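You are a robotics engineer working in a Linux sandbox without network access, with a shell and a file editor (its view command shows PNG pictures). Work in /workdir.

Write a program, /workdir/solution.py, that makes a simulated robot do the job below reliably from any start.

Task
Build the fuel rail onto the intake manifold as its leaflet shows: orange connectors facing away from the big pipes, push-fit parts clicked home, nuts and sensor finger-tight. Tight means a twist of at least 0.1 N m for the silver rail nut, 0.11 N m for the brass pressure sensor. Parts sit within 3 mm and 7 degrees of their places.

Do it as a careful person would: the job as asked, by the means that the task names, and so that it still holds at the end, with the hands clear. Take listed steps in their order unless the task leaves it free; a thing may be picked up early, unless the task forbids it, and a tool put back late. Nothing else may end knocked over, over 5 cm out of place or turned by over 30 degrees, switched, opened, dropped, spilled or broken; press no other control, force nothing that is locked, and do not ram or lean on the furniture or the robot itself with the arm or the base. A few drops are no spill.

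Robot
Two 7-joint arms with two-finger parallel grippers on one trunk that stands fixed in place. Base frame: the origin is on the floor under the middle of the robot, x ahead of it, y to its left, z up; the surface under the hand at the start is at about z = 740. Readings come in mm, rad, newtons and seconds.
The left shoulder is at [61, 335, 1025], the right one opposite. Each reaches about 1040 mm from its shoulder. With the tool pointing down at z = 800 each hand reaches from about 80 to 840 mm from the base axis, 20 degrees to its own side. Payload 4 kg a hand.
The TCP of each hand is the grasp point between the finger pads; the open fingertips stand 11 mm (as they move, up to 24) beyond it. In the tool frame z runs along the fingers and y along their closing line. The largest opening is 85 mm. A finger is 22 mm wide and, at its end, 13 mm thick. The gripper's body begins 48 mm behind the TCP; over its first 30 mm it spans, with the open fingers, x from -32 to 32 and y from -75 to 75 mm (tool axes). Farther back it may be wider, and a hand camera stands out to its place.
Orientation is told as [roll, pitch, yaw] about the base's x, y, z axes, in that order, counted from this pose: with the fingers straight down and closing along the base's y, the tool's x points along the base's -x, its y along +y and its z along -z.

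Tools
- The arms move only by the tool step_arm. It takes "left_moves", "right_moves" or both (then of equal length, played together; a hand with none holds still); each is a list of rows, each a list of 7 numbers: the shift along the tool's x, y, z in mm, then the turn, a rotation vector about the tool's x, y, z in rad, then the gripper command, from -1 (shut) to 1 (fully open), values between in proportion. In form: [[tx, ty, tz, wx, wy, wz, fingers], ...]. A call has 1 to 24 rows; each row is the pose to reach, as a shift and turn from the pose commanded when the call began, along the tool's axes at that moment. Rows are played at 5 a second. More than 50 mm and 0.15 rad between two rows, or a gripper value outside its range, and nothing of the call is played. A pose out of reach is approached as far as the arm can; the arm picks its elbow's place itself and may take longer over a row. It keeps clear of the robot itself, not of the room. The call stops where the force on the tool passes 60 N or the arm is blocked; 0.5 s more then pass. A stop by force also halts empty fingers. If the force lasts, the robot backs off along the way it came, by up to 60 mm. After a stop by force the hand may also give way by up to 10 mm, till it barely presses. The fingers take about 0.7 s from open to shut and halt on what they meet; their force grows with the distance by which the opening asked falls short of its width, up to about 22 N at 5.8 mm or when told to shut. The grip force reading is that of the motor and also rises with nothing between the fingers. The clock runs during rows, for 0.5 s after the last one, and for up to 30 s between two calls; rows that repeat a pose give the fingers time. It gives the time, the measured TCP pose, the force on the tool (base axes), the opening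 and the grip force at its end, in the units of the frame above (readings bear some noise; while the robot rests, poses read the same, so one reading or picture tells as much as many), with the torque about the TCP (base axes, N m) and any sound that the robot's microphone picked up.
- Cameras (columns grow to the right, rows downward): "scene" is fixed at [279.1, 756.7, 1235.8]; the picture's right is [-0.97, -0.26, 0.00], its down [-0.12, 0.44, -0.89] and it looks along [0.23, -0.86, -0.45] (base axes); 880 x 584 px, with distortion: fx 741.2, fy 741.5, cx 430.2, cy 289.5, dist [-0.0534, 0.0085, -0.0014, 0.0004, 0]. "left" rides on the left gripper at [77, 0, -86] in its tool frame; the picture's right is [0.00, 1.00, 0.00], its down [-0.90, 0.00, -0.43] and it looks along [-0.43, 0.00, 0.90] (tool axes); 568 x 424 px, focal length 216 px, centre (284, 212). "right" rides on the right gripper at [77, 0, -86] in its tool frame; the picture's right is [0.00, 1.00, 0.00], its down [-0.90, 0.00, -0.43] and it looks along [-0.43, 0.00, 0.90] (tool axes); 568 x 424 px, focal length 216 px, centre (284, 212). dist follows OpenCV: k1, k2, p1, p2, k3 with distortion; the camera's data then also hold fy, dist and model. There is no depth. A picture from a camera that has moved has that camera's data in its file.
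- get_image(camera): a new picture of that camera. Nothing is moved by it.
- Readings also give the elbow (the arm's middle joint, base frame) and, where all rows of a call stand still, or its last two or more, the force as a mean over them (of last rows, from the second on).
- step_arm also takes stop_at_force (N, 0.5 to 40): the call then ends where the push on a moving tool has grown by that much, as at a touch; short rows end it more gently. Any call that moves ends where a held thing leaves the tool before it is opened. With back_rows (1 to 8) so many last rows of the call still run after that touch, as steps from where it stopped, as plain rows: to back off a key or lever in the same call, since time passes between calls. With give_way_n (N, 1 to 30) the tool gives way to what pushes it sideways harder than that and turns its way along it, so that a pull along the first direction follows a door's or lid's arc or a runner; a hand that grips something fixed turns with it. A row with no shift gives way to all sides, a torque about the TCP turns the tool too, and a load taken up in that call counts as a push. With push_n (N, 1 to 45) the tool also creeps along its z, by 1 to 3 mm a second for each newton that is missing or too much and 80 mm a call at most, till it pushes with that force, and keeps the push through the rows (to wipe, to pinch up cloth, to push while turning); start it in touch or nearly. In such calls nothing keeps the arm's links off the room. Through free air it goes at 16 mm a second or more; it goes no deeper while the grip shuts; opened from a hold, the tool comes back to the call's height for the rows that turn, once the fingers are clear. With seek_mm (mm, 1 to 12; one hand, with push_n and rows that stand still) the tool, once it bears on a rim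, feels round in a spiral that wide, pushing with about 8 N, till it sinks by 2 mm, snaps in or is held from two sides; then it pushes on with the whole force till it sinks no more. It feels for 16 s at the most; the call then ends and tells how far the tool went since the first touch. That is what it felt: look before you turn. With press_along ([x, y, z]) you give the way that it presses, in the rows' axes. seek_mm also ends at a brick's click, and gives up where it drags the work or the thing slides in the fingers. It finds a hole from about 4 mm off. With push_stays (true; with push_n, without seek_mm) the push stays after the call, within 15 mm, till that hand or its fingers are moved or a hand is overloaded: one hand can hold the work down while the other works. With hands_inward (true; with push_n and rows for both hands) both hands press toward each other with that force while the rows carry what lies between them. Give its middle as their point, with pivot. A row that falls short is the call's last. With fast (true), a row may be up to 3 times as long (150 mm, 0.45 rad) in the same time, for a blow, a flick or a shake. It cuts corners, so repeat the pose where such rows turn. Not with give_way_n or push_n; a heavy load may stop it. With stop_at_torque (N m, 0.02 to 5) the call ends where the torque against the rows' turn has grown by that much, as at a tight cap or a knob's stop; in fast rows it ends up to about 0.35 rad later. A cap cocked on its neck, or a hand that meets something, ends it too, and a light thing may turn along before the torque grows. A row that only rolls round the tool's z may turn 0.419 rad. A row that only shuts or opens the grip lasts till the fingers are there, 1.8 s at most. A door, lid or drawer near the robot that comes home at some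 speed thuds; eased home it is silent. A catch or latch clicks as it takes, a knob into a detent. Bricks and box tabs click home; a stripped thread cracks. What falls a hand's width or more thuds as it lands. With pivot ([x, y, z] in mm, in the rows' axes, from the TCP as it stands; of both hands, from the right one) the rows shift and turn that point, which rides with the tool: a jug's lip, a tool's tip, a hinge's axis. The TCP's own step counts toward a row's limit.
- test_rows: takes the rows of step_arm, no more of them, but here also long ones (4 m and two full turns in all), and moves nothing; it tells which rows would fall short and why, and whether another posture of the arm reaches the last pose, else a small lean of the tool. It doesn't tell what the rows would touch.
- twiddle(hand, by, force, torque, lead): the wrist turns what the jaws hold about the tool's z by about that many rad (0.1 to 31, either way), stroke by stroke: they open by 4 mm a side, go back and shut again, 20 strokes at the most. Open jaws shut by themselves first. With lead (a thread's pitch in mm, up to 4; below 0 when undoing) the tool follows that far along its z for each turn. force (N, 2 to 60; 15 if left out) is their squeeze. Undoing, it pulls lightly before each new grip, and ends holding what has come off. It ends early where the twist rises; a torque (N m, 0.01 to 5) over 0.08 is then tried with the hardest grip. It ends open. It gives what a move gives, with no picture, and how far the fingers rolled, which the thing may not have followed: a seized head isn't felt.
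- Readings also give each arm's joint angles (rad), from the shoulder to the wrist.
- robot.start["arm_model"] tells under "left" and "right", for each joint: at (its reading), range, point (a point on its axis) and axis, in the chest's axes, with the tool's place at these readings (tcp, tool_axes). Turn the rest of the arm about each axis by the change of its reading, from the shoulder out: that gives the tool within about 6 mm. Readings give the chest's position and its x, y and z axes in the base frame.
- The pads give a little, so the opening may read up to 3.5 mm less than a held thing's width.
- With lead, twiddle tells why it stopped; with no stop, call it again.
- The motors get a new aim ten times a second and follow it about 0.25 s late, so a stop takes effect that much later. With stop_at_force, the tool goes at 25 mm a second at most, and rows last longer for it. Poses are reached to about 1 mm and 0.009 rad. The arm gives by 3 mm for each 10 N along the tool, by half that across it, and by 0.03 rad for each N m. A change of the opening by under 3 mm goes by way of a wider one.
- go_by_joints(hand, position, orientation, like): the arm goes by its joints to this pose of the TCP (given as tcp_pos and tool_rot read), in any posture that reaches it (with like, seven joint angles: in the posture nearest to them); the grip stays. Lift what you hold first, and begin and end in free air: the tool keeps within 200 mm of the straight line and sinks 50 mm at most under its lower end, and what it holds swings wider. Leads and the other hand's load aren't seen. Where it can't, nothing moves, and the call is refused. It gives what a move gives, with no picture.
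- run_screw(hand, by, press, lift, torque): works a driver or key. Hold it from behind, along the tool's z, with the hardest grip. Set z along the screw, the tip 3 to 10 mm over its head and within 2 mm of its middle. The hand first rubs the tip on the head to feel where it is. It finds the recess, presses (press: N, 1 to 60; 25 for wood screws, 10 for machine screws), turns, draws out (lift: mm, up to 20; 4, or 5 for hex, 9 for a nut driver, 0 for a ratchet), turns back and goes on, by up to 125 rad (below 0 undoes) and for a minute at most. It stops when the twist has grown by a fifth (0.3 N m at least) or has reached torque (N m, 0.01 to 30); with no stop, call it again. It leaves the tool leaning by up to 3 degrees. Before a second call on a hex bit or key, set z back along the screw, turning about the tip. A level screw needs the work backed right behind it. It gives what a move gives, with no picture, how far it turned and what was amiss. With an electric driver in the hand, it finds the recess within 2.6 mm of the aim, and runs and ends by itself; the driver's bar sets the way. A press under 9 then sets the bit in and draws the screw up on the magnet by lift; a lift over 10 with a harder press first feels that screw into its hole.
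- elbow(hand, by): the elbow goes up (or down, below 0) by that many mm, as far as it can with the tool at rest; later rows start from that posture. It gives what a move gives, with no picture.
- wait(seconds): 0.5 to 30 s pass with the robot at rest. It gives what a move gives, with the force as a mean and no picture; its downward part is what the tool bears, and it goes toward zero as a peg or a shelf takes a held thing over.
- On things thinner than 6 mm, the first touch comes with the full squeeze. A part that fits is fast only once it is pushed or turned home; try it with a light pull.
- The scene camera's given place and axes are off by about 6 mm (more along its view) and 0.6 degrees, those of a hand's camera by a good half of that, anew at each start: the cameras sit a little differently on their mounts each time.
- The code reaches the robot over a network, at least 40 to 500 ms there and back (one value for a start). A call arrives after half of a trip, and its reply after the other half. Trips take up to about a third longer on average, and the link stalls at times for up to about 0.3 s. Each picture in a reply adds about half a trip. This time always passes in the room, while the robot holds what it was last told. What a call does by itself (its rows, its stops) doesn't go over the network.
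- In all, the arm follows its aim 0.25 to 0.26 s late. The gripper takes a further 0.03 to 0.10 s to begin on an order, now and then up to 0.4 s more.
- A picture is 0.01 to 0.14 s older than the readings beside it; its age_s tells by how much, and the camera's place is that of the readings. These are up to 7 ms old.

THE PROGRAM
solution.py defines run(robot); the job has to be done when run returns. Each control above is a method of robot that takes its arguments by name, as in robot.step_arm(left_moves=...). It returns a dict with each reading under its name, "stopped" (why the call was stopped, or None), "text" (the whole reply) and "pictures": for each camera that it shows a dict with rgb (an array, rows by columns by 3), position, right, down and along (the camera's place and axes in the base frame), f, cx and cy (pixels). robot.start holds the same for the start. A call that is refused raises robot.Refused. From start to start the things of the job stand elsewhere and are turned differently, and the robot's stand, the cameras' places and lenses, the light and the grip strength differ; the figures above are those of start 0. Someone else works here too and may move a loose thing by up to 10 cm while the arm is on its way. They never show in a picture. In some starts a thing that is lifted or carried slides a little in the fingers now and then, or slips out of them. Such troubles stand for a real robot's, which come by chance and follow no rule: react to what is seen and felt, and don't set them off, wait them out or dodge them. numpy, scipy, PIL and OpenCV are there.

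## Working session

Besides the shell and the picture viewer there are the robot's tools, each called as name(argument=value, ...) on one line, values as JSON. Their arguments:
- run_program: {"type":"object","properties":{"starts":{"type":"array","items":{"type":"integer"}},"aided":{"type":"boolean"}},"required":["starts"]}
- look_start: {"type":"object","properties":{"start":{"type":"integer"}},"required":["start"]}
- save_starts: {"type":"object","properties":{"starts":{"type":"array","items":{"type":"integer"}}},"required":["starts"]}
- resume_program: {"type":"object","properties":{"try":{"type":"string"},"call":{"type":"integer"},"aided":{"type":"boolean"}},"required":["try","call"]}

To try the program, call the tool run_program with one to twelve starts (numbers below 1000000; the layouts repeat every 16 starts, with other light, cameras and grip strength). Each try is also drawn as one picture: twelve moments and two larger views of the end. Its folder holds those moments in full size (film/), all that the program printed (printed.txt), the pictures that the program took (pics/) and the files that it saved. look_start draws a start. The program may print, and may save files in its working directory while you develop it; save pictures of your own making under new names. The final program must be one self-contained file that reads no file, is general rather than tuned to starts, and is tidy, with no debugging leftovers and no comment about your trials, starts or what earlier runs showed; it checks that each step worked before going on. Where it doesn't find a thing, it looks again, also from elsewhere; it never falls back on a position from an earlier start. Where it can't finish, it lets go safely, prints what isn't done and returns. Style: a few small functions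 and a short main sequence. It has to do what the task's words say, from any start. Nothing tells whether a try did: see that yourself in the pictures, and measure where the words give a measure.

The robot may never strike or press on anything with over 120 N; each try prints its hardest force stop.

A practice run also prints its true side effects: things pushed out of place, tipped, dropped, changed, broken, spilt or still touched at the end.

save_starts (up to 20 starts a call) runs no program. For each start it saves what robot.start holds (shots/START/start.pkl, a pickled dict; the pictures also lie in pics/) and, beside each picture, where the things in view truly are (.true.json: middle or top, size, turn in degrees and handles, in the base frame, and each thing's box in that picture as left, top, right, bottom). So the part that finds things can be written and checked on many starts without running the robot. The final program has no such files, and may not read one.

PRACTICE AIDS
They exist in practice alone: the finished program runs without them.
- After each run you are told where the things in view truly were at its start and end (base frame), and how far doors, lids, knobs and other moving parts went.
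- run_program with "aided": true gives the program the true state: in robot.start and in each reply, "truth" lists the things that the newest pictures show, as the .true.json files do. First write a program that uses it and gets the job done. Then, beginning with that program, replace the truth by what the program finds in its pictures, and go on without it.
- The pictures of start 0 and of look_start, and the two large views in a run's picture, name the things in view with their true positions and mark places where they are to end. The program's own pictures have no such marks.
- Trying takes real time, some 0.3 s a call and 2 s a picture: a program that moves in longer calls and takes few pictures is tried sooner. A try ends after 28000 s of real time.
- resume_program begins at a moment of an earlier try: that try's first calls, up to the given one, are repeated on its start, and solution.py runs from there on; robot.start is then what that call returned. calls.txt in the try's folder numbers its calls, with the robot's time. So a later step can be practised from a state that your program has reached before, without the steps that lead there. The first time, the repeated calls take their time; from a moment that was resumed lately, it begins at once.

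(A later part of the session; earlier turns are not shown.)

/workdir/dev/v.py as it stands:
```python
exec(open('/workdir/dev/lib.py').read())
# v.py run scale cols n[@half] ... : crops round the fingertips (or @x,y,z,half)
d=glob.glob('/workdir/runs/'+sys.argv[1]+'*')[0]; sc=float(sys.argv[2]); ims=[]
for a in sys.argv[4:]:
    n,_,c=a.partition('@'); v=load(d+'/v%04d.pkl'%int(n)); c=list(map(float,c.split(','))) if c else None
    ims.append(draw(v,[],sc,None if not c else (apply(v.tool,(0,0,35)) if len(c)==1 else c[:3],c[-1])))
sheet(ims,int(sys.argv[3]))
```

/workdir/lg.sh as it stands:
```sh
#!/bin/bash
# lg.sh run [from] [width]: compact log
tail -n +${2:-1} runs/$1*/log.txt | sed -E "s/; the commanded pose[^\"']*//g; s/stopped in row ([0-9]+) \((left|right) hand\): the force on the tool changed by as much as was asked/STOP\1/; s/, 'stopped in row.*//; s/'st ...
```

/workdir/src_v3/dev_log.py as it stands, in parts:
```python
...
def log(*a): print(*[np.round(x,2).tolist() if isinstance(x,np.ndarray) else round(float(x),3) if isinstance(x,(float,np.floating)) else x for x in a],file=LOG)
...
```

run_program(starts=[0,1,5,2,3,15])

```text
start 0: the program ran to its end; ended at 468 s after 237 calls; force stops 0; side effects: fr rail is still touched; picture: runs/020_start0/film.png
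truly, at the start (base frame, mm): intake manifold middle [550.0, 1.0, 803.0], turned -90.0 degrees; fuel rail middle [643.0, 3.0, 778.0], turned -90.0 degrees; injector grommet middle [381.0, 195.0, 747.0], turned 130.0 degrees; injector grommet middle [358.0, -10.0, 747.0], turned -179.0 degrees; injector grommet middle [432.0, -204.0, 747.0], turned 174.0 degrees; injector grommet middle [435.0, 254.0, 747.0], turned 137.0 degrees; rail spacer middle [362.0, -83.0, 760.0], turned -148.0 degrees; rail spacer middle [480.0, -284.0, 760.0], turned -66.0 degrees; brass pressure sensor middle [330.0, -221.0, 760.0], turned 144.0 degrees; red pulse damper middle [368.0, 144.0, 757.0], turned -89.0 degrees; fuel injector middle [360.0, 92.0, 748.0], turned 178.0 degrees; fuel injector middle [495.0, 240.0, 748.0], turned -167.0 degrees; fuel injector middle [322.0, 183.0, 748.0], turned -150.0 degrees; fuel injector middle [699.0, 7.0, 748.0], turned 0.0 degrees; silver rail nut middle [381.0, -201.0, 745.0], turned 9.0 degrees; yellow dust cap middle [478.0, -6.0, 749.0], turned 65.0 degrees
truly, at the end (base frame, mm): intake manifold middle [550.0, 1.0, 803.0], turned -90.0 degrees; fuel rail middle [542.0, -2.0, 872.0], turned -90.0 degrees; injector grommet middle [381.0, 195.0, 747.0], turned 130.0 degrees; injector grommet middle [358.0, -10.0, 747.0], turned -179.0 degrees; injector grommet middle [432.0, -204.0, 747.0], turned 174.0 degrees; injector grommet middle [435.0, 254.0, 747.0], turned 137.0 degrees; rail spacer middle [557.0, 97.0, 825.0], turned -114.0 degrees; rail spacer middle [559.0, -95.0, 825.0], turned -49.0 degrees; brass pressure sensor middle [330.0, -221.0, 760.0], turned 144.0 degrees; red pulse damper middle [368.0, 144.0, 757.0], turned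 -89.0 degrees; fuel injector middle [360.0, 92.0, 748.0], turned 178.0 degrees; fuel injector middle [495.0, 240.0, 748.0], turned -167.0 degrees; fuel injector middle [322.0, 183.0, 748.0], turned -150.0 degrees; fuel injector middle [699.0, 7.0, 748.0], turned 0.0 degrees; silver rail nut middle [381.0, -201.0, 745.0], turned 9.0 degrees; yellow dust cap middle [478.0, -6.0, 749.0], turned 65.0 degrees

start 1: the program crashed; ended at 508 s after 235 calls; force stops 0; side effects: none; picture: runs/020_start1/film.png
truly, at the start (base frame, mm): intake manifold middle [482.0, 152.0, 803.0], turned -90.0 degrees; fuel rail middle [593.0, 153.0, 778.0], turned -90.0 degrees; injector grommet middle [321.0, 224.0, 747.0], turned 59.0 degrees; injector grommet middle [296.0, 167.0, 747.0], turned 128.0 degrees; injector grommet middle [319.0, -9.0, 751.0], turned -169.0 degrees; injector grommet middle [481.0, -61.0, 747.0], turned -80.0 degrees; rail spacer middle [366.0, -56.0, 760.0], turned -111.0 degrees; rail spacer middle [298.0, 354.0, 760.0], turned -10.0 degrees; brass pressure sensor middle [302.0, 395.0, 760.0], turned -173.0 degrees; red pulse damper middle [317.0, 18.0, 760.0], turned -1.0 degrees; fuel injector middle [367.0, 400.0, 748.0], turned -172.0 degrees; fuel injector middle [303.0, 285.0, 748.0], turned -103.0 degrees; fuel injector middle [405.0, 240.0, 782.0], turned -160.0 degrees; fuel injector middle [412.0, 126.0, 748.0], turned 14.0 degrees; silver rail nut middle [443.0, -59.0, 745.0], turned -140.0 degrees; yellow dust cap middle [305.0, 62.0, 747.0], turned -166.0 degrees
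truly, at the end (base frame, mm): intake manifold middle [482.0, 153.0, 803.0], turned -90.0 degrees; injector grommet middle [321.0, 224.0, 747.0], turned 59.0 degrees; injector grommet middle [296.0, 167.0, 747.0], turned 128.0 degrees; injector grommet middle [319.0, -9.0, 751.0], turned -169.0 degrees; injector grommet middle [481.0, -61.0, 747.0], turned -80.0 degrees; rail spacer middle [347.0, -77.0, 748.0], turned -43.0 degrees; rail spacer middle [298.0, 354.0, 760.0], turned -10.0 degrees; brass pressure sensor middle [302.0, 395.0, 760.0], turned -173.0 degrees; red pulse damper middle [317.0, 18.0, 760.0], turned -1.0 degrees; fuel injector middle [303.0, 285.0, 748.0], turned -103.0 degrees; silver rail nut middle [443.0, -59.0, 745.0], turned -140.0 degrees; yellow dust cap middle [305.0, 62.0, 747.0], turned -166.0 degrees; silver rail nut middle [301.0, -48.0, 745.0], turned -104.0 degrees; yellow dust cap middle [373.0, -1.0, 749.0], turned 118.0 degrees; black valve spring middle [385.0, -118.0, 761.0], turned -90.0 degrees; green stem seal middle [310.0, -116.0, 746.0], turned -90.0 degrees
Traceback (most recent call last):
  File "solution.py", line 1514, in run
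    for kind in ('spacer','rail'): repeat(bench,advance,kind)
                                   ~~~~~~^^^^^^^^^^^^^^^^^^^^
  File "solution.py", line 1446, in repeat
    if not step(bench, *arguments):
           ~~~~^^^^^^^^^^^^^^^^^^^
  File "solution.py", line 1409, in advance
    thing = bench.examine(thing, moves[0].arm, heading(thing.pose @ moves[0].hold))
  File "solution.py", line 1126, in examine
    raise Trouble(f"no {thing.kind} lies where one was seen")
<run_path>.Trouble: no spacer lies where one was seen

start 5: the program ran to its end; ended at 335 s after 194 calls; force stops 0; side effects: fr rail is still touched; picture: runs/020_start5/film.png
truly, at the start (base frame, mm): intake manifold middle [532.0, 52.0, 803.0], turned -90.0 degrees; fuel rail middle [643.0, 53.0, 778.0], turned -90.0 degrees; injector grommet middle [315.0, 176.0, 747.0], turned -155.0 degrees; injector grommet middle [478.0, 302.0, 747.0], turned -100.0 degrees; injector grommet middle [331.0, 35.0, 747.0], turned 65.0 degrees; injector grommet middle [347.0, -167.0, 747.0], turned -51.0 degrees; rail spacer middle [334.0, -123.0, 760.0], turned -100.0 degrees; rail spacer middle [381.0, 131.0, 760.0], turned -60.0 degrees; brass pressure sensor middle [409.0, -80.0, 760.0], turned -116.0 degrees; red pulse damper middle [375.0, 192.0, 757.0], turned 110.0 degrees; fuel injector middle [362.0, 303.0, 748.0], turned 58.0 degrees; fuel injector middle [345.0, 287.0, 748.0], turned -145.0 degrees; fuel injector middle [607.0, 299.0, 748.0], turned -124.0 degrees; fuel injector middle [367.0, -19.0, 748.0], turned -80.0 degrees; silver rail nut middle [406.0, -158.0, 745.0], turned 55.0 degrees; yellow dust cap middle [512.0, -158.0, 749.0], turned 1.0 degrees
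truly, at the end (base frame, mm): intake manifold middle [532.0, 52.0, 803.0], turned -90.0 degrees; fuel rail middle [522.0, 49.0, 875.0], turned -90.0 degrees; injector grommet middle [315.0, 176.0, 747.0], turned -155.0 degrees; injector grommet middle [478.0, 302.0, 747.0], turned -100.0 degrees; injector grommet middle [331.0, 35.0, 747.0], turned 65.0 degrees; injector grommet middle [347.0, -167.0, 747.0], turned -51.0 degrees; rail spacer middle [539.0, -44.0, 825.0], turned -84.0 degrees; rail spacer middle [540.0, 148.0, 825.0], turned -36.0 degrees; brass pressure sensor middle [409.0, -80.0, 760.0], turned -116.0 degrees; red pulse damper middle [375.0, 192.0, 757.0], turned 110.0 degrees; fuel injector middle [362.0, 303.0, 748.0], turned 58.0 degrees; fuel injector middle [345.0, 287.0, 748.0], turned -145.0 degrees; fuel injector middle [607.0, 299.0, 748.0], turned -123.0 degrees; fuel injector middle [367.0, -19.0, 748.0], turned -80.0 degrees; silver rail nut middle [406.0, -158.0, 745.0], turned 55.0 degrees; yellow dust cap middle [512.0, -158.0, 749.0], turned 1.0 degrees

start 2: the program crashed; ended at 578 s after 264 calls; force stops 0; side effects: none; picture: runs/020_start2/film.png
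truly, at the start (base frame, mm): intake manifold middle [487.0, -1.0, 803.0], turned -90.0 degrees; fuel rail middle [618.0, 30.0, 766.0], turned 99.0 degrees; injector grommet middle [275.0, 194.0, 747.0], turned -7.0 degrees; injector grommet middle [286.0, 76.0, 747.0], turned -175.0 degrees; injector grommet middle [295.0, 118.0, 747.0], turned 153.0 degrees; injector grommet middle [263.0, 264.0, 747.0], turned -78.0 degrees; rail spacer middle [336.0, 136.0, 760.0], turned 66.0 degrees; rail spacer middle [282.0, -198.0, 760.0], turned -95.0 degrees; brass pressure sensor middle [374.0, -165.0, 760.0], turned 127.0 degrees; red pulse damper middle [272.0, 135.0, 757.0], turned 47.0 degrees; fuel injector middle [346.0, 239.0, 748.0], turned 37.0 degrees; fuel injector middle [426.0, 254.0, 754.0], turned -16.0 degrees; fuel injector middle [445.0, 221.0, 748.0], turned 177.0 degrees; fuel injector middle [315.0, -37.0, 748.0], turned 21.0 degrees; silver rail nut middle [324.0, -168.0, 745.0], turned 17.0 degrees; yellow dust cap middle [441.0, -248.0, 749.0], turned -28.0 degrees
truly, at the end (base frame, mm): intake manifold middle [487.0, -1.0, 803.0], turned -90.0 degrees; fuel rail middle [609.0, 18.0, 768.0], turned 91.0 degrees; injector grommet middle [275.0, 194.0, 747.0], turned -7.0 degrees; injector grommet middle [286.0, 76.0, 747.0], turned -175.0 degrees; injector grommet middle [295.0, 118.0, 747.0], turned 153.0 degrees; injector grommet middle [263.0, 264.0, 747.0], turned -78.0 degrees; rail spacer middle [495.0, -98.0, 825.0], turned 48.0 degrees; rail spacer middle [495.0, 95.0, 825.0], turned -59.0 degrees; brass pressure sensor middle [374.0, -165.0, 760.0], turned 127.0 degrees; red pulse damper middle [272.0, 135.0, 757.0], turned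 47.0 degrees; fuel injector middle [346.0, 239.0, 748.0], turned 37.0 degrees; fuel injector middle [426.0, 254.0, 754.0], turned -16.0 degrees; fuel injector middle [445.0, 221.0, 748.0], turned 177.0 degrees; fuel injector middle [315.0, -37.0, 748.0], turned 21.0 degrees; silver rail nut middle [324.0, -168.0, 745.0], turned 17.0 degrees; yellow dust cap middle [441.0, -248.0, 749.0], turned -28.0 degrees
Traceback (most recent call last):
  File "solution.py", line 1514, in run
    for kind in ('spacer','rail'): repeat(bench,advance,kind)
                                   ~~~~~~^^^^^^^^^^^^^^^^^^^^
  File "solution.py", line 1446, in repeat
    if not step(bench, *arguments):
           ~~~~^^^^^^^^^^^^^^^^^^^
  File "solution.py", line 1405, in advance
    raise Trouble(f"no {kind} is in sight")
<run_path>.Trouble: no rail is in sight

start 3: the program ran to its end; ended at 384 s after 198 calls; force stops 0; side effects: fr rail is still touched; picture: runs/020_start3/film.png
truly, at the start (base frame, mm): intake manifold middle [582.0, 103.0, 803.0], turned -90.0 degrees; fuel rail middle [706.0, 136.0, 766.0], turned 92.0 degrees; injector grommet middle [364.0, 353.0, 747.0], turned -40.0 degrees; injector grommet middle [459.0, 365.0, 747.0], turned 95.0 degrees; injector grommet middle [389.0, 134.0, 747.0], turned -170.0 degrees; injector grommet middle [557.0, 333.0, 748.0], turned 153.0 degrees; rail spacer middle [576.0, -112.0, 760.0], turned -164.0 degrees; rail spacer middle [533.0, -143.0, 760.0], turned 29.0 degrees; brass pressure sensor middle [415.0, -138.0, 760.0], turned -135.0 degrees; red pulse damper middle [455.0, -68.0, 757.0], turned 54.0 degrees; fuel injector middle [442.0, 293.0, 748.0], turned -4.0 degrees; fuel injector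 middle [408.0, 47.0, 748.0], turned 166.0 degrees; fuel injector middle [362.0, 203.0, 748.0], turned -89.0 degrees; fuel injector middle [536.0, 309.0, 748.0], turned 104.0 degrees; silver rail nut middle [653.0, 96.0, 745.0], turned -36.0 degrees; yellow dust cap middle [401.0, -25.0, 749.0], turned -22.0 degrees
truly, at the end (base frame, mm): intake manifold middle [582.0, 103.0, 803.0], turned -90.0 degrees; fuel rail middle [574.0, 102.0, 871.0], turned -90.0 degrees; injector grommet middle [364.0, 353.0, 747.0], turned -40.0 degrees; injector grommet middle [459.0, 365.0, 747.0], turned 95.0 degrees; injector grommet middle [389.0, 134.0, 747.0], turned -170.0 degrees; injector grommet middle [557.0, 333.0, 748.0], turned 153.0 degrees; rail spacer middle [590.0, 7.0, 825.0], turned 163.0 degrees; rail spacer middle [590.0, 198.0, 825.0], turned 61.0 degrees; brass pressure sensor middle [415.0, -138.0, 760.0], turned -135.0 degrees; red pulse damper middle [455.0, -68.0, 757.0], turned 54.0 degrees; fuel injector middle [442.0, 293.0, 748.0], turned -4.0 degrees; fuel injector middle [408.0, 47.0, 748.0], turned 166.0 degrees; fuel injector middle [362.0, 203.0, 748.0], turned -89.0 degrees; fuel injector middle [536.0, 309.0, 748.0], turned 104.0 degrees; silver rail nut middle [653.0, 96.0, 745.0], turned -36.0 degrees; yellow dust cap middle [401.0, -25.0, 749.0], turned -22.0 degrees

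start 15: the program crashed; ended at 632 s after 290 calls; force stops 0; side effects: none; picture: runs/020_start15/film.png
truly, at the start (base frame, mm): intake manifold middle [546.0, -28.0, 803.0], turned -87.0 degrees; fuel rail middle [688.0, -54.0, 766.0], turned 91.0 degrees; injector grommet middle [316.0, 30.0, 747.0], turned 106.0 degrees; injector grommet middle [360.0, -7.0, 748.0], turned -8.0 degrees; injector grommet middle [381.0, 153.0, 747.0], turned -162.0 degrees; injector grommet middle [338.0, 194.0, 747.0], turned 178.0 degrees; rail spacer middle [596.0, 251.0, 760.0], turned -30.0 degrees; rail spacer middle [422.0, -180.0, 760.0], turned -81.0 degrees; brass pressure sensor middle [376.0, -127.0, 760.0], turned 121.0 degrees; red pulse damper middle [357.0, -234.0, 757.0], turned 176.0 degrees; fuel injector middle [423.0, 236.0, 748.0], turned -61.0 degrees; fuel injector middle [352.0, 252.0, 748.0], turned 65.0 degrees; fuel injector middle [326.0, 78.0, 748.0], turned 129.0 degrees; fuel injector middle [386.0, 4.0, 752.0], turned -21.0 degrees; silver rail nut middle [352.0, -59.0, 745.0], turned -169.0 degrees; yellow dust cap middle [460.0, -172.0, 749.0], turned -118.0 degrees
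truly, at the end (base frame, mm): intake manifold middle [546.0, -28.0, 803.0], turned -87.0 degrees; fuel rail middle [674.0, -53.0, 766.0], turned 92.0 degrees; injector grommet middle [316.0, 30.0, 747.0], turned 106.0 degrees; injector grommet middle [360.0, -7.0, 748.0], turned -8.0 degrees; injector grommet middle [381.0, 153.0, 747.0], turned -162.0 degrees; injector grommet middle [338.0, 194.0, 747.0], turned 178.0 degrees; rail spacer middle [550.0, 69.0, 825.0], turned -52.0 degrees; rail spacer middle [559.0, -124.0, 825.0], turned -81.0 degrees; brass pressure sensor middle [376.0, -127.0, 760.0], turned 121.0 degrees; red pulse damper middle [357.0, -234.0, 757.0], turned 176.0 degrees; fuel injector middle [423.0, 236.0, 748.0], turned -61.0 degrees; fuel injector middle [352.0, 252.0, 748.0], turned 65.0 degrees; fuel injector middle [326.0, 78.0, 748.0], turned 129.0 degrees; fuel injector middle [386.0, 4.0, 752.0], turned -21.0 degrees; silver rail nut middle [352.0, -59.0, 745.0], turned -169.0 degrees; yellow dust cap middle [460.0, -172.0, 749.0], turned -118.0 degrees
Traceback (most recent call last):
  File "solution.py", line 1514, in run
    for kind in ('spacer','rail'): repeat(bench,advance,kind)
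                                   ~~~~~~^^^^^^^^^^^^^^^^^^^^
  File "solution.py", line 1446, in repeat
    if not step(bench, *arguments):
           ~~~~^^^^^^^^^^^^^^^^^^^
  File "solution.py", line 1415, in advance
    raise Trouble(f"there is no way to move the {kind}")
<run_path>.Trouble: there is no way to move the rail
```

```bash
cd /workdir; grep -h "FLIPPED\|UNWOUND\|^AT\|EXC" runs/020_start0/log.txt; for s in 1 2 15; do echo == $s; ./lg.sh 020_start$s/ 2>/dev/null | head -0; grep -v "^  #\|^   [a-z]\|found" runs/020_start$s/log.txt | tail -n +6 | cut -c1-170; done
```

```text
FLIPPED [-0.778, 0.14, -0.361, 1.674, 0.052, 1.335, -2.735]
AT [-0.387, 0.478, -1.045, 1.648, 0.428, 1.265, -0.745]
UNWOUND [-1.325, 0.927, -1.976, 1.656, 0.866, 1.836, 2.573]
== 1
manifold agreement 0.481
rail agreement 0.426
SURVEY [455.9 151.8 711.5] tilt 0.1 yaw -89.9 
EXAMINE spacer [366.7 -57.2 711.5] tilt 0.1 yaw 57.1 -> [366.4 -56.3 711.8] tilt 0.0 yaw 0.0 0.17
TROUBLE no spacer lies where one was seen
manifold agreement 0.478
rail agreement 0.452
SURVEY [455.9 151.9 711.6] tilt 0.1 yaw -89.9 
EXAMINE spacer [366.6 -56.9 711.8] tilt 0.0 yaw 135.0 -> [366.5 -57.2 711.7] tilt 0.1 yaw 89.5 0.576
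TAKE spacer right 18 lean 0.102 0.101 T 0 [490.1 55.9 776.5] tilt 0.1 yaw 90.1
TROUBLE the fingers met something beside the spacer
manifold agreement 0.487
rail agreement 0.393
SURVEY [456.2 151.9 711.8] tilt 0.1 yaw -89.9 
EXAMINE spacer [366.8 -57.6 711.3] tilt 0.1 yaw 0.0 -> [366.5 -56.3 711.8] tilt 0.0 yaw -32.1 0.159
TROUBLE no spacer lies where one was seen
manifold agreement 0.479
rail agreement 0.428
SURVEY [456.0 151.8 711.8] tilt 0.1 yaw -89.9 
EXAMINE spacer [366.7 -57.0 711.8] tilt 0.0 yaw 63.5 -> [366.5 -56.5 711.8] tilt 0.0 yaw 0.5 0.175
TROUBLE no spacer lies where one was seen
manifold agreement 0.489
rail agreement 0.407
SURVEY [456.0 151.8 711.6] tilt 0.1 yaw -89.8 
EXAMINE spacer [366.6 -57.6 711.1] tilt 0.1 yaw 0.0 -> [366.5 -56.7 711.8] tilt 0.0 yaw -40.1 0.173
TROUBLE no spacer lies where one was seen
manifold agreement 0.473
rail agreement 0.459
SURVEY [455.9 151.9 711.9] tilt 0.1 yaw -89.9 
EXAMINE spacer [366.6 -56.9 711.8] tilt 0.0 yaw 64.2 -> [363.8 -51.6 720.6] tilt 90.0 yaw -168.1 0.106
TROUBLE no spacer lies where one was seen
== 2
manifold agreement 0.677
rail agreement 0.683
SURVEY [460.5 -1.2 739.3] tilt 0.0 yaw -90.4 
EXAMINE spacer [335.5 136.0 739.5] tilt 0.1 yaw -175.7 -> [335.5 135.6 739.3] tilt 0.1 yaw -175.4 0.663
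TAKE spacer right 18 lean 0.081 0.011 T 0 [493.8 -97.4 804.3] tilt 0.0 yaw 164.6
  inhand [-0.19, -0.0, 0.38] [-0.01, -0.44, -0.0] 0.699
  manifold [-0.07, 0.52, -0.06] -3.172 0.785
  peck [0, 0] 0.183 [0.62, -0.51]
  manifold [0.1, 0.01, -0.06] -0.39 0.75
CHECK spacer 1 [-0.3 0.5 -1.2] tilt 0.4 yaw 0.1 0.503 
EXAMINE spacer [281.8 -197.7 739.7] tilt 0.1 yaw -153.8 -> [281.8 -197.4 740.0] tilt 0.1 yaw -154.4 0.688
TAKE spacer left 18 lean 0.142 0.066 T 0 [496.1 94.4 804.3] tilt 0.1 yaw -120.6
  inhand [-0.07, 0.0, -0.43] [0.06, -0.67, -0.0] 0.52
  manifold [-0.08, -0.76, 0.26] 3.262 0.753
  peck [0, 0] -0.172 [-0.05, 0.31]
  manifold [-0.15, 0.04, -0.04] -0.151 0.736
CHECK spacer 1 [-0.3 -0.3 0.1] tilt 0.4 yaw 0.0 0.587 
EXAMINE rail [636.0 33.0 760.7] tilt 0.2 yaw 98.9 -> [636.2 33.3 761.2] tilt 0.3 yaw 98.7 0.635
TAKE rail left 20 lean 30.0 29.752 T 0 [460.4 -1.0 838.4] tilt 0.1 yaw -90.4
TROUBLE the fingers met something beside the rail
manifold agreement 0.681
rail agreement 0.633
SURVEY [460.6 -1.2 739.3] tilt 0.1 yaw -90.4 
TROUBLE there is no way to move the rail
manifold agreement 0.713
rail agreement 0.694
SURVEY [460.6 -1.1 739.4] tilt 0.1 yaw -90.4 
EXAMINE rail [636.3 33.2 760.8] tilt 0.1 yaw 98.9 -> [636.4 33.3 761.3] tilt 0.3 yaw 98.7 0.642
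TAKE rail left 20 lean 30.0 29.76 T 0 [460.8 -1.2 838.4] tilt 0.1 yaw -90.4
TROUBLE the left hand did not get through: stopped in row 13 (left hand): the held thing left the tool; the commanded pose is now the measured one
manifold agreement 0.69
rail agreement 0.114
SURVEY [460.7 -1.3 739.3] tilt 0.1 yaw -90.4 
TROUBLE no rail is in sight
manifold agreement 0.705
rail agreement 0.131
SURVEY [460.6 -1.2 739.3] tilt 0.0 yaw -90.4 
TROUBLE no rail is in sight
manifold agreement 0.658
rail agreement 0.154
SURVEY [460.7 -1.2 739.3] tilt 0.1 yaw -90.4 
TROUBLE no rail is in sight
== 15
manifold agreement 0.738
rail agreement 0.665
SURVEY [520.1 -29.5 739.1] tilt 0.0 yaw -87.4 
EXAMINE spacer [595.9 250.7 739.3] tilt 0.1 yaw 179.2 -> [595.4 250.9 739.3] tilt 0.1 yaw -97.0 0.489
TAKE spacer left 18 lean 0.1 0.022 T 0 [549.6 67.9 804.2] tilt 0.0 yaw -117.4
  inhand [-0.28, 0.0, -0.3] [-0.04, -0.54, 0.0] 0.585
  manifold [-0.14, 0.21, 0.26] 1.994 0.736
  peck [0, 0] 58.872 [-0.16, -0.46]
  peck [0, 0] -0.628 [-0.06, 0.74]
  manifold [-0.22, -0.04, 0.26] 0.447 0.69
CHECK spacer 1 [-0.1 -0.0 -0.8] tilt 1.1 yaw 0.0 0.488 
EXAMINE spacer [422.1 -179.9 739.4] tilt 0.1 yaw 0.0 -> [422.2 -180.0 739.4] tilt 0.1 yaw 0.0 0.711
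TAKE spacer right 18 lean 0.119 0.052 T 0 [558.9 -123.3 804.7] tilt 0.1 yaw 2.8
  inhand [-0.19, 0.04, -0.28] [-0.11, -0.45, -0.0] 0.734
  manifold [0.45, -0.14, -0.37] -1.92 0.824
  peck [0, 0] -0.837 [-0.01, -0.41]
  manifold [-0.09, -0.02, -0.23] 0.179 0.822
CHECK spacer 1 [0.3 -0.5 -0.3] tilt 0.8 yaw 0.0 0.681 
EXAMINE rail [706.3 -54.1 760.5] tilt 0.3 yaw 91.5 -> [706.4 -53.8 760.6] tilt 0.6 yaw 91.5 0.791
TAKE rail right 20 lean 19.997 19.997 T 0 [691.4 -53.9 760.6] tilt 0.6 yaw 91.5
  inhand [-0.34, 0.7, 0.33] [-0.94, -0.5, -0.38] 0.704
  peck [0, 0] -0.387 [-0.02, 0.57]
EXAMINE rail [691.4 -53.9 760.6] tilt 0.6 yaw 91.5 -> [691.6 -52.7 760.7] tilt 0.3 yaw 92.0 0.759
TAKE rail right 20 lean 30.0 29.74 T 0.4 [520.2 -29.4 838.0] tilt 0.1 yaw -87.3
TROUBLE the fingers met something beside the rail
manifold agreement 0.705
rail agreement 0.696
SURVEY [520.1 -29.3 739.1] tilt 0.1 yaw -87.3 
TROUBLE there is no way to move the rail
manifold agreement 0.738
rail agreement 0.694
SURVEY [520.2 -29.3 739.1] tilt 0.0 yaw -87.3 
EXAMINE rail [691.7 -52.8 760.7] tilt 0.4 yaw 91.9 -> [691.8 -52.7 760.5] tilt 0.4 yaw 91.9 0.74
TAKE rail right 20 lean 33.215 32.871 T 0.4 [520.2 -29.4 838.1] tilt 0.0 yaw -87.3
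TROUBLE the fingers met something beside the rail
manifold agreement 0.697
rail agreement 0.693
SURVEY [520.1 -29.3 739.1] tilt 0.1 yaw -87.3 
TROUBLE there is no way to move the rail
manifold agreement 0.733
rail agreement 0.695
SURVEY [520.1 -29.4 739.2] tilt 0.0 yaw -87.3 
EXAMINE rail [691.5 -52.8 760.8] tilt 0.4 yaw 91.8 -> [691.8 -52.7 760.7] tilt 0.4 yaw 91.9 0.742
TAKE rail right 20 lean 30.0 29.615 T 0.4 [520.1 -29.5 838.2] tilt 0.0 yaw -87.3
TROUBLE the fingers met something beside the rail
manifold agreement 0.723
rail agreement 0.684
SURVEY [520.1 -29.4 739.1] tilt 0.1 yaw -87.3 
TROUBLE there is no way to move the rail
```

```bash
cd /workdir && cat > lg.sh <<'E'
#!/bin/bash
# lg.sh RUN_startN [from] [width]: compact log
tail -n +${2:-1} runs/$1/log.txt | sed -E "s/; the commanded pose[^\"']*//g; s/stopped in row ([0-9]+) \((left|right) hand\): the force on the tool changed by as much as was asked/STOP\1/; s/, 'stopped in row.*//; s/'stopped': //; s/ Mz -?0\.0[012]? / /; s/F \[-?[01]\.[0-9], -?[01]\.[0-9], -?[01]\.[0-9]\]//; s/, /,/g; s/  +/ /g" | cut -c1-${3:-260}
E
./lg.sh 020_start1 | head -42; grep CALIB runs/020_start*/log.txt
```

```text
 #-1 l 0.0 [461.4 424.7 1049.0] h3.14 w 85.1 
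 #0 r 0.0 [376.0 -11.5 1088.1] h3.14 w 85.2 
 #1 r 5.4 [379.8 -470.7 1061.2] h0.12 w 85.2 
 #2 r 6.4 [380.0 -490.2 1060.1] h0.00 w 85.2 
 #3 r 16.8 [379.7 -490.3 1060.0] h-3.14 w 85.2 Mz -0.03 
FLIPPED [-0.792,0.147,-0.375,1.667,0.054,1.344,-2.73]
 #4 r 22.3 [448.5 -211.5 1002.2] h-0.13 w 85.2 
 #5 r 23.1 [451.0 -200.1 999.9] h-0.00 w 85.2 Mz 0.03 
AT [-0.38,0.482,-1.042,1.644,0.431,1.267,-0.747]
 #6 r 24.1 [450.5 -200.2 1060.7] h-0.00 w 85.2 
 #7 r 26.9 [380.4 -488.8 1059.7] h-0.00 w 85.2 
 #8 r 35.6 [379.7 -490.1 1059.7] h3.14 w 85.2 
UNWOUND [-1.354,0.874,-1.922,1.658,0.827,1.778,2.627]
 #9 l 41.8 [374.0 112.4 1001.5] h0.12 w 85.1 
 #10 l 42.8 [370.6 100.1 1001.0] h0.00 w 85.1 Mz 0.04 
 #11 look l
 #12 l 45.1 [359.1 194.6 911.0] h-0.01 w 85.1 
 #13 look l
 #14 l 48.8 [389.5 278.1 889.4] h-1.58 w 85.1 
 #15 look l
 #16 l 54.4 [388.1 114.7 890.0] h1.43 w 85.1 
 #17 l 55.4 [387.8 108.2 889.8] h1.55 w 85.1 
 #18 look l
 #19 l 60.1 [439.1 192.0 910.1] h-0.01 l-0.40,0.01 w 85.1 
 #20 look l
 #21 l 64.0 [343.9 194.1 880.3] h-0.01 l0.55,-0.01 w 85.1 
 #22 look l
CALIBRATED [-0.18,1.08,0.99] [385.4 149.7 740.0] tilt 0.0 yaw -0.1
 #23 l 69.3 [378.9 490.8 1058.8] h-0.00 w 85.1 
 #24 r 74.7 [355.6 167.0 917.0] h0.12 w 85.2 
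 #25 r 75.8 [354.2 194.1 909.4] h0.00 w 85.2 
 #26 look r
 #27 r 79.4 [384.3 280.1 890.3] h-1.57 w 85.2 
 #28 look r
 #29 r 85.1 [384.3 117.2 889.8] h1.44 w 85.2 
 #30 r 86.1 [385.2 109.6 890.4] h1.57 w 85.2 
 #31 look r
 #32 r 91.5 [435.4 194.9 909.4] h0.00 l-0.39,-0.00 w 85.2 
 #33 look r
 #34 r 96.1 [340.4 195.6 880.3] h-0.00 l0.55,0.00 w 85.2 Mz -0.03 
 #35 look r
CALIBRATED [0.35,-9.83,14.16] [385.5 149.3 711.8] tilt 0.0 yaw 0.2
runs/020_start0/log.txt:CALIBRATED [3.2, 1.33, 5.2] [434.8 -0.2 739.9] tilt 0.0 yaw 0.2
runs/020_start0/log.txt:CALIBRATED [2.14, -4.1, 1.33] [435.0 0.4 739.7] tilt 0.0 yaw 0.1
runs/020_start1/log.txt:CALIBRATED [-0.18, 1.08, 0.99] [385.4 149.7 740.0] tilt 0.0 yaw -0.1
runs/020_start1/log.txt:CALIBRATED [0.35, -9.83, 14.16] [385.5 149.3 711.8] tilt 0.0 yaw 0.2
runs/020_start15/log.txt:CALIBRATED [3.47, -3.81, -0.74] [435.3 -0.0 739.7] tilt 0.0 yaw 0.1
runs/020_start15/log.txt:CALIBRATED [3.72, 1.08, 0.16] [435.0 -0.5 739.4] tilt 0.0 yaw 0.1
runs/020_start2/log.txt:CALIBRATED [4.56, 3.03, 5.59] [384.8 -0.1 740.2] tilt 0.0 yaw -0.1
runs/020_start2/log.txt:CALIBRATED [0.49, -1.0, -2.49] [385.0 -0.3 739.5] tilt 0.0 yaw -0.1
runs/020_start3/log.txt:CALIBRATED [0.4, 2.75, -5.15] [484.9 99.7 739.9] tilt 0.0 yaw 0.1
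runs/020_start3/log.txt:CALIBRATED [5.92, -0.1, -3.3] [484.5 100.0 739.5] tilt 0.0 yaw 0.0
runs/020_start5/log.txt:CALIBRATED [1.47, -0.13, -7.82] [435.0 49.8 740.5] tilt 0.0 yaw -0.1
runs/020_start5/log.txt:CALIBRATED [1.29, -0.33, 0.69] [435.4 49.7 740.1] tilt 0.0 yaw -0.1
```

```bash
cd /workdir && ./lg.sh 020_start2 | grep -A9 "TAKE rail"; ./lg.sh 020_start15 | grep -A6 "TAKE rail" | head -32;  ./lg.sh 020_start3 | grep -A9 "TAKE rail"
```

```text
TAKE rail left 20 lean 30.0 29.752 T 0 [460.4 -1.0 838.4] tilt 0.1 yaw -90.4
 #110 l 255.6 [606.7 28.0 820.2] h-2.99 w 28.1 
 #111 l 261.2 [629.7 30.4 841.8] h-1.42 l-0.51,-0.08 w 28.1 
 #112 l 262.4 [629.1 29.9 818.5] h-1.42 l-0.51,-0.08 w 28.1 
 #113 l 264.5 [629.5 30.4 793.9] h-1.42 l-0.52,-0.08 w 28.1 {"STOP7's line,as far along as the tool got"}
 #114 l 266.0 [629.6 30.2 794.2] h-1.42 l-0.52,-0.08 w 28.1 Mz -0.03 {"STOP4's line,as far along as the tool got"}
TROUBLE the fingers met something beside the rail
 #115 l 267.1 [629.5 30.2 794.0] h-1.42 l-0.52,-0.08 w 35.9 
 #116 l 269.4 [612.1 27.0 825.7] h-1.42 l-0.52,-0.08 w 35.9 
 #117 l 271.0 [612.3 27.0 825.3] h-1.42 l-0.52,-0.08 w 85.0 Mz -0.04 
--
TAKE rail left 20 lean 30.0 29.76 T 0 [460.8 -1.2 838.4] tilt 0.1 yaw -90.4
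 #177 l 408.4 [608.1 28.4 819.7] h-2.99 w 28.0 
 #178 l 413.9 [629.7 29.2 843.6] h-1.42 l-0.52,-0.08 w 28.0 
 #179 l 415.1 [629.4 30.7 817.5] h-1.42 l-0.51,-0.08 w 28.0 
 #180 l 417.3 [628.3 29.7 781.3] h-1.42 l-0.51,-0.08 w 28.0 Mz -0.03 
 #181 l 419.3 [629.7 29.4 773.5] h-1.42 l-0.52,-0.08 w 28.0 Mz -0.03 
 #182 l 420.6 [629.7 29.7 773.5] h-1.42 l-0.52,-0.08 w 18.9 Mz -0.05 
 #183 l 422.7 [630.0 30.3 803.2] h-1.42 l-0.52,-0.08 w 18.9 F [0.1,0.3,-4.0] Mz 0.03 
 #184 l 426.3 [628.9 28.9 975.0] h-1.43 l-0.19,-0.02 w 0.0 M [0.03,0.01,0.0] {'stopped in row 13 (left hand): the held thing left the tool','heard': 'thud'}
TROUBLE the left hand did not get through: stopped in row 13 (left hand): the held thing left the tool
TAKE rail right 20 lean 19.997 19.997 T 0 [691.4 -53.9 760.6] tilt 0.6 yaw 91.5
 #111 r 251.4 [685.0 -35.0 855.6] h2.38 w 28.1 
 #112 r 257.1 [695.3 -92.9 939.4] h0.02 l-0.12,0.00 w 28.1 Mz -0.04 
 #113 r 259.2 [694.1 -93.7 835.5] h0.02 l-0.35,-0.01 w 28.1 
 #114 r 261.5 [695.9 -94.1 800.0] h0.02 l-0.35,-0.01 w 28.1 
 #115 r 263.4 [696.5 -94.6 793.0] h0.02 l-0.35,-0.01 w 28.1 
 #116 r 264.5 [696.4 -94.4 793.8] h0.02 l-0.35,-0.01 w 19.2 F [0.4,1.5,2.3] Mz -0.03 
--
TAKE rail right 20 lean 30.0 29.74 T 0.4 [520.2 -29.4 838.0] tilt 0.1 yaw -87.3
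 #131 r 294.8 [684.0 -49.6 817.0] h1.60 l-0.52,-0.02 w 28.2 
 #132 r 296.9 [685.2 -49.3 795.0] h1.60 l-0.52,-0.02 w 28.2 {"STOP7's line,as far along as the tool got"}
 #133 r 298.4 [685.1 -49.1 794.9] h1.60 l-0.52,-0.02 w 28.2 Mz -0.03 {"STOP4's line,as far along as the tool got"}
TROUBLE the fingers met something beside the rail
 #134 r 299.4 [685.3 -49.1 795.1] h1.60 l-0.52,-0.02 w 36.0 
 #135 r 301.5 [667.0 -48.8 826.1] h1.60 l-0.52,-0.02 w 36.0 
--
TAKE rail right 20 lean 33.215 32.871 T 0.4 [520.2 -29.4 838.1] tilt 0.0 yaw -87.3
 #195 r 438.3 [669.0 -30.4 844.8] h2.39 w 27.6 
 #196 r 442.8 [683.7 -56.7 818.2] h1.54 l-0.52,0.25 w 27.6 
 #197 r 444.9 [683.9 -56.3 796.3] h1.54 l-0.52,0.25 w 28.2 Mz -0.03 {"STOP7's line,as far along as the tool got"}
 #198 r 446.4 [684.3 -56.6 796.7] h1.54 l-0.52,0.25 w 28.2 {"STOP3's line,as far along as the tool got"}
TROUBLE the fingers met something beside the rail
 #199 r 447.5 [684.3 -56.5 796.7] h1.54 l-0.52,0.25 w 37.0 
--
TAKE rail right 20 lean 30.0 29.615 T 0.4 [520.1 -29.5 838.2] tilt 0.0 yaw -87.3
 #259 r 586.8 [670.8 -31.3 845.5] h2.39 w 28.4 
 #260 r 591.4 [683.6 -49.5 816.7] h1.60 l-0.52,-0.02 w 28.4 
 #261 r 593.5 [684.3 -47.8 793.3] h1.60 l-0.52,-0.02 w 28.4 Mz -0.06 {"STOP7's line,as far along as the tool got"}
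 #262 r 594.8 [684.4 -48.0 793.3] h1.60 l-0.52,-0.02 w 28.4 Mz -0.03 {"STOP3's line,as far along as the tool got"}
TROUBLE the fingers met something beside the rail
 #263 r 595.9 [685.4 -47.8 793.3] h1.60 l-0.52,-0.02 w 36.3 Mz -0.03 
TAKE rail left 20 lean 15.0 14.798 T 0.4 [555.8 102.0 838.3] tilt 0.1 yaw -89.9
 #111 l 258.9 [703.4 114.8 819.4] h-2.32 w 28.2 Mz -0.03 
 #112 l 262.9 [718.8 133.7 819.2] h-1.53 l-0.26,-0.01 w 28.2 
 #113 l 265.2 [720.2 134.3 782.7] h-1.54 l-0.26,-0.01 w 28.2 
 #114 l 266.9 [721.2 134.6 774.6] h-1.54 l-0.26,-0.01 w 28.2 
 #115 l 268.1 [720.8 134.6 774.6] h-1.54 l-0.26,-0.01 w 18.6 Mz 0.03 
 #116 l 270.2 [720.8 134.5 803.9] h-1.54 l-0.26,-0.01 w 18.6 F [-0.6,-0.1,-4.8] Mz -0.05 
 #117 l 276.1 [629.2 116.1 943.3] h0.20 l-0.02,0.01 w 18.6 F [1.2,0.5,-3.4] M [0.01,-0.01,0.04] 
 #118 l 280.7 [558.2 103.6 881.4] h1.57 l0.25,0.01 w 18.6 F [0.1,0.1,-3.4] M [0.01,-0.01,0.03] 
 #119 look l
```

```bash
cd /workdir && ls runs/020_start2 runs/020_start2/film | grep -v "^v0" | tr '\n' ' '; grep -n "^18[0-9]\b\|^ *18[0-9]" runs/020_start2/calls.txt | head; python3 dev/v.py 020_start2 1.4 2 $(./lg.sh 020_start2 | grep look | tail -11 | head -4 | sed -E 's/ #([0-9]+).*/\1/' | tr '\n' ' ')
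```

```text
runs/020_start2: calls.txt film film.png joints.txt log.txt pics printed.txt solution.py  runs/020_start2/film: 00_0s.png 01_22s.png 02_56s.png 03_78s.png 04_103s.png 05_124s.png 06_199s.png 07_235s.png 08_294s.png 09_401s.png 10_517s.png 11_578s.png 180:180 417.3 s step_arm
181:181 419.3 s step_arm
182:182 420.6 s step_arm
183:183 422.7 s step_arm
184:184 426.3 s step_arm
185:185 427.4 s step_arm
186:186 429.7 s step_arm
187:187 431.3 s step_arm
188:188 434.8 s step_arm
189:189 435.2 s get_image
```

View /workdir/runs/020_start2/film.png

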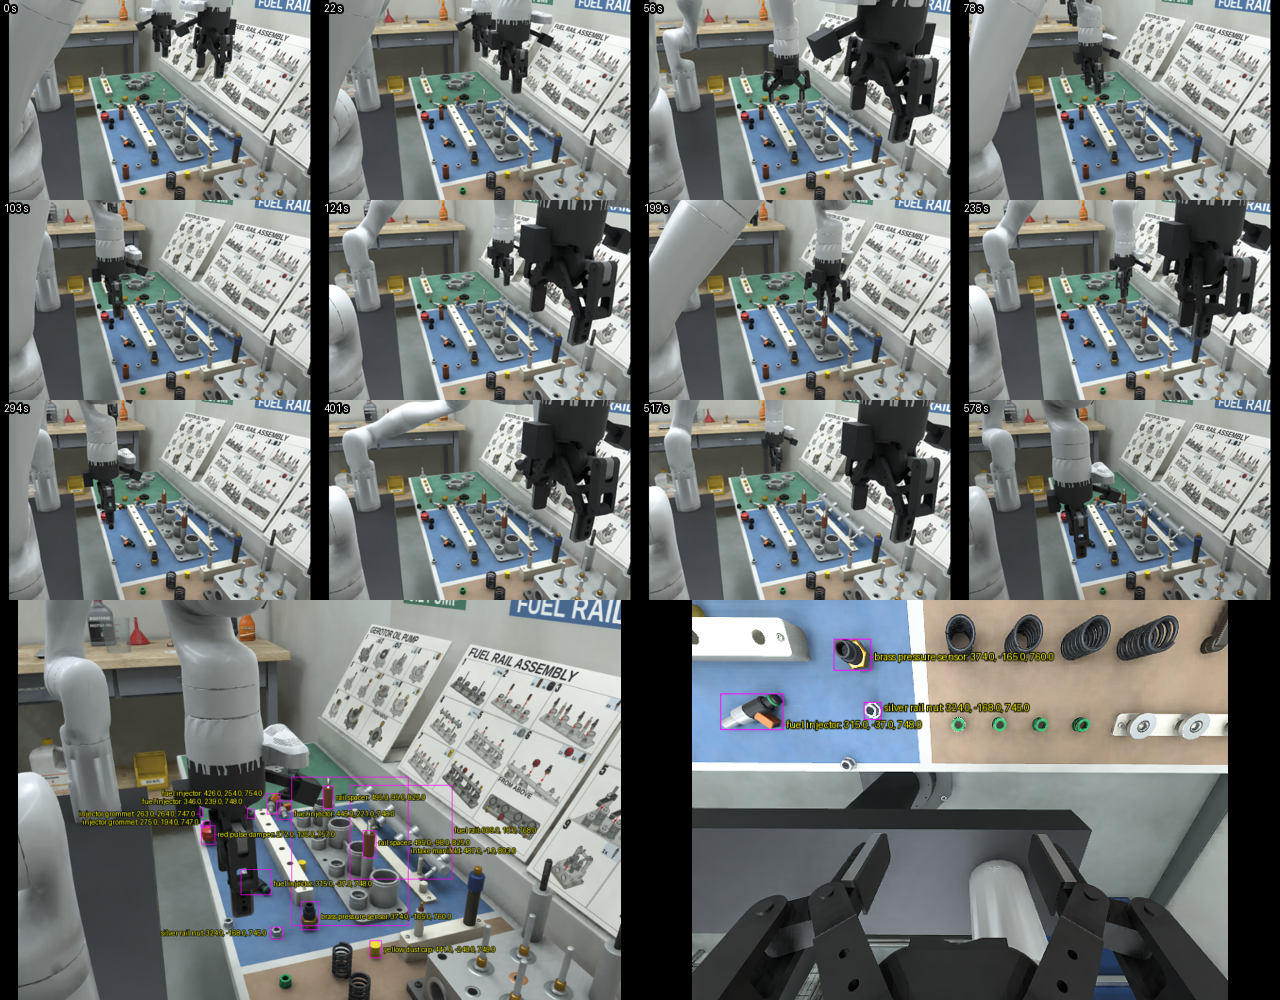

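```bash
cd /workdir && ./lg.sh 020_start2 | grep -B1 look | grep -v "^--" | sed -n '/#18[89]/,$p' | head -26 | cut -c1-60; python3 dev/v.py 020_start2 1.3 2 193 205 175 173
```

```text
 #188 l 434.8 [256.3 35.1 903.8] h0.00 w 85.2 M [0.01,-0.02,
 #189 look l
 #190 l 436.9 [390.9 34.6 905.6] h0.00 w 85.2 M [-0.01,0.03,
 #191 look l
 #192 l 439.0 [530.4 54.0 903.8] h-0.00 w 85.2 M [0.01,0.01,
 #193 look l
 #194 l 441.1 [512.3 226.8 904.8] h0.00 w 85.2 M [0.01,0.0,-
 #195 look l
 #196 l 443.0 [378.7 222.7 902.3] h0.00 w 84.9 M [-0.01,0.0,
 #197 look l
 #198 l 444.9 [254.6 215.7 901.1] h0.00 w 85.4 M [-0.01,0.02
 #199 look l
 #201 r 450.9 [258.5 -114.5 905.3] h-0.00 w 84.9 M [0.02,-0.
 #202 look r
 #203 r 452.8 [392.0 -114.8 903.5] h-0.00 w 84.9 M [0.02,0.0
 #204 look r
 #205 r 454.9 [531.7 -105.3 906.6] h-0.00 w 84.9 M [0.0,-0.0
 #206 look r
 #207 r 457.0 [487.5 -265.0 902.4] h-0.00 w 84.9 M [-0.04,-0
 #208 look r
 #209 r 458.8 [378.8 -265.7 902.8] h-0.00 w 84.9 M [0.03,0.0
 #210 look r
 #211 r 460.7 [256.9 -265.2 904.6] h-0.01 w 84.9 M [0.01,-0.
 #212 look r
 #214 r 492.4 [305.5 -65.0 902.3] h-0.00 w 84.9 M [0.0,0.0,0
 #215 look rTraceback (most recent call last):
  File "/workdir/dev/v.py", line 5, in <module>
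    n,_,c=a.partition('@'); v=load(d+'/v%04d.pkl'%int(n)); c=list(map(float,c.split(','))) if c else None
                              ~~~~^^^^^^^^^^^^^^^^^^^^^^^
  File "<string>", line 8, in load
FileNotFoundError: [Errno 2] No such file or directory: '/workdir/runs/020_start2/v0205.pkl'
```

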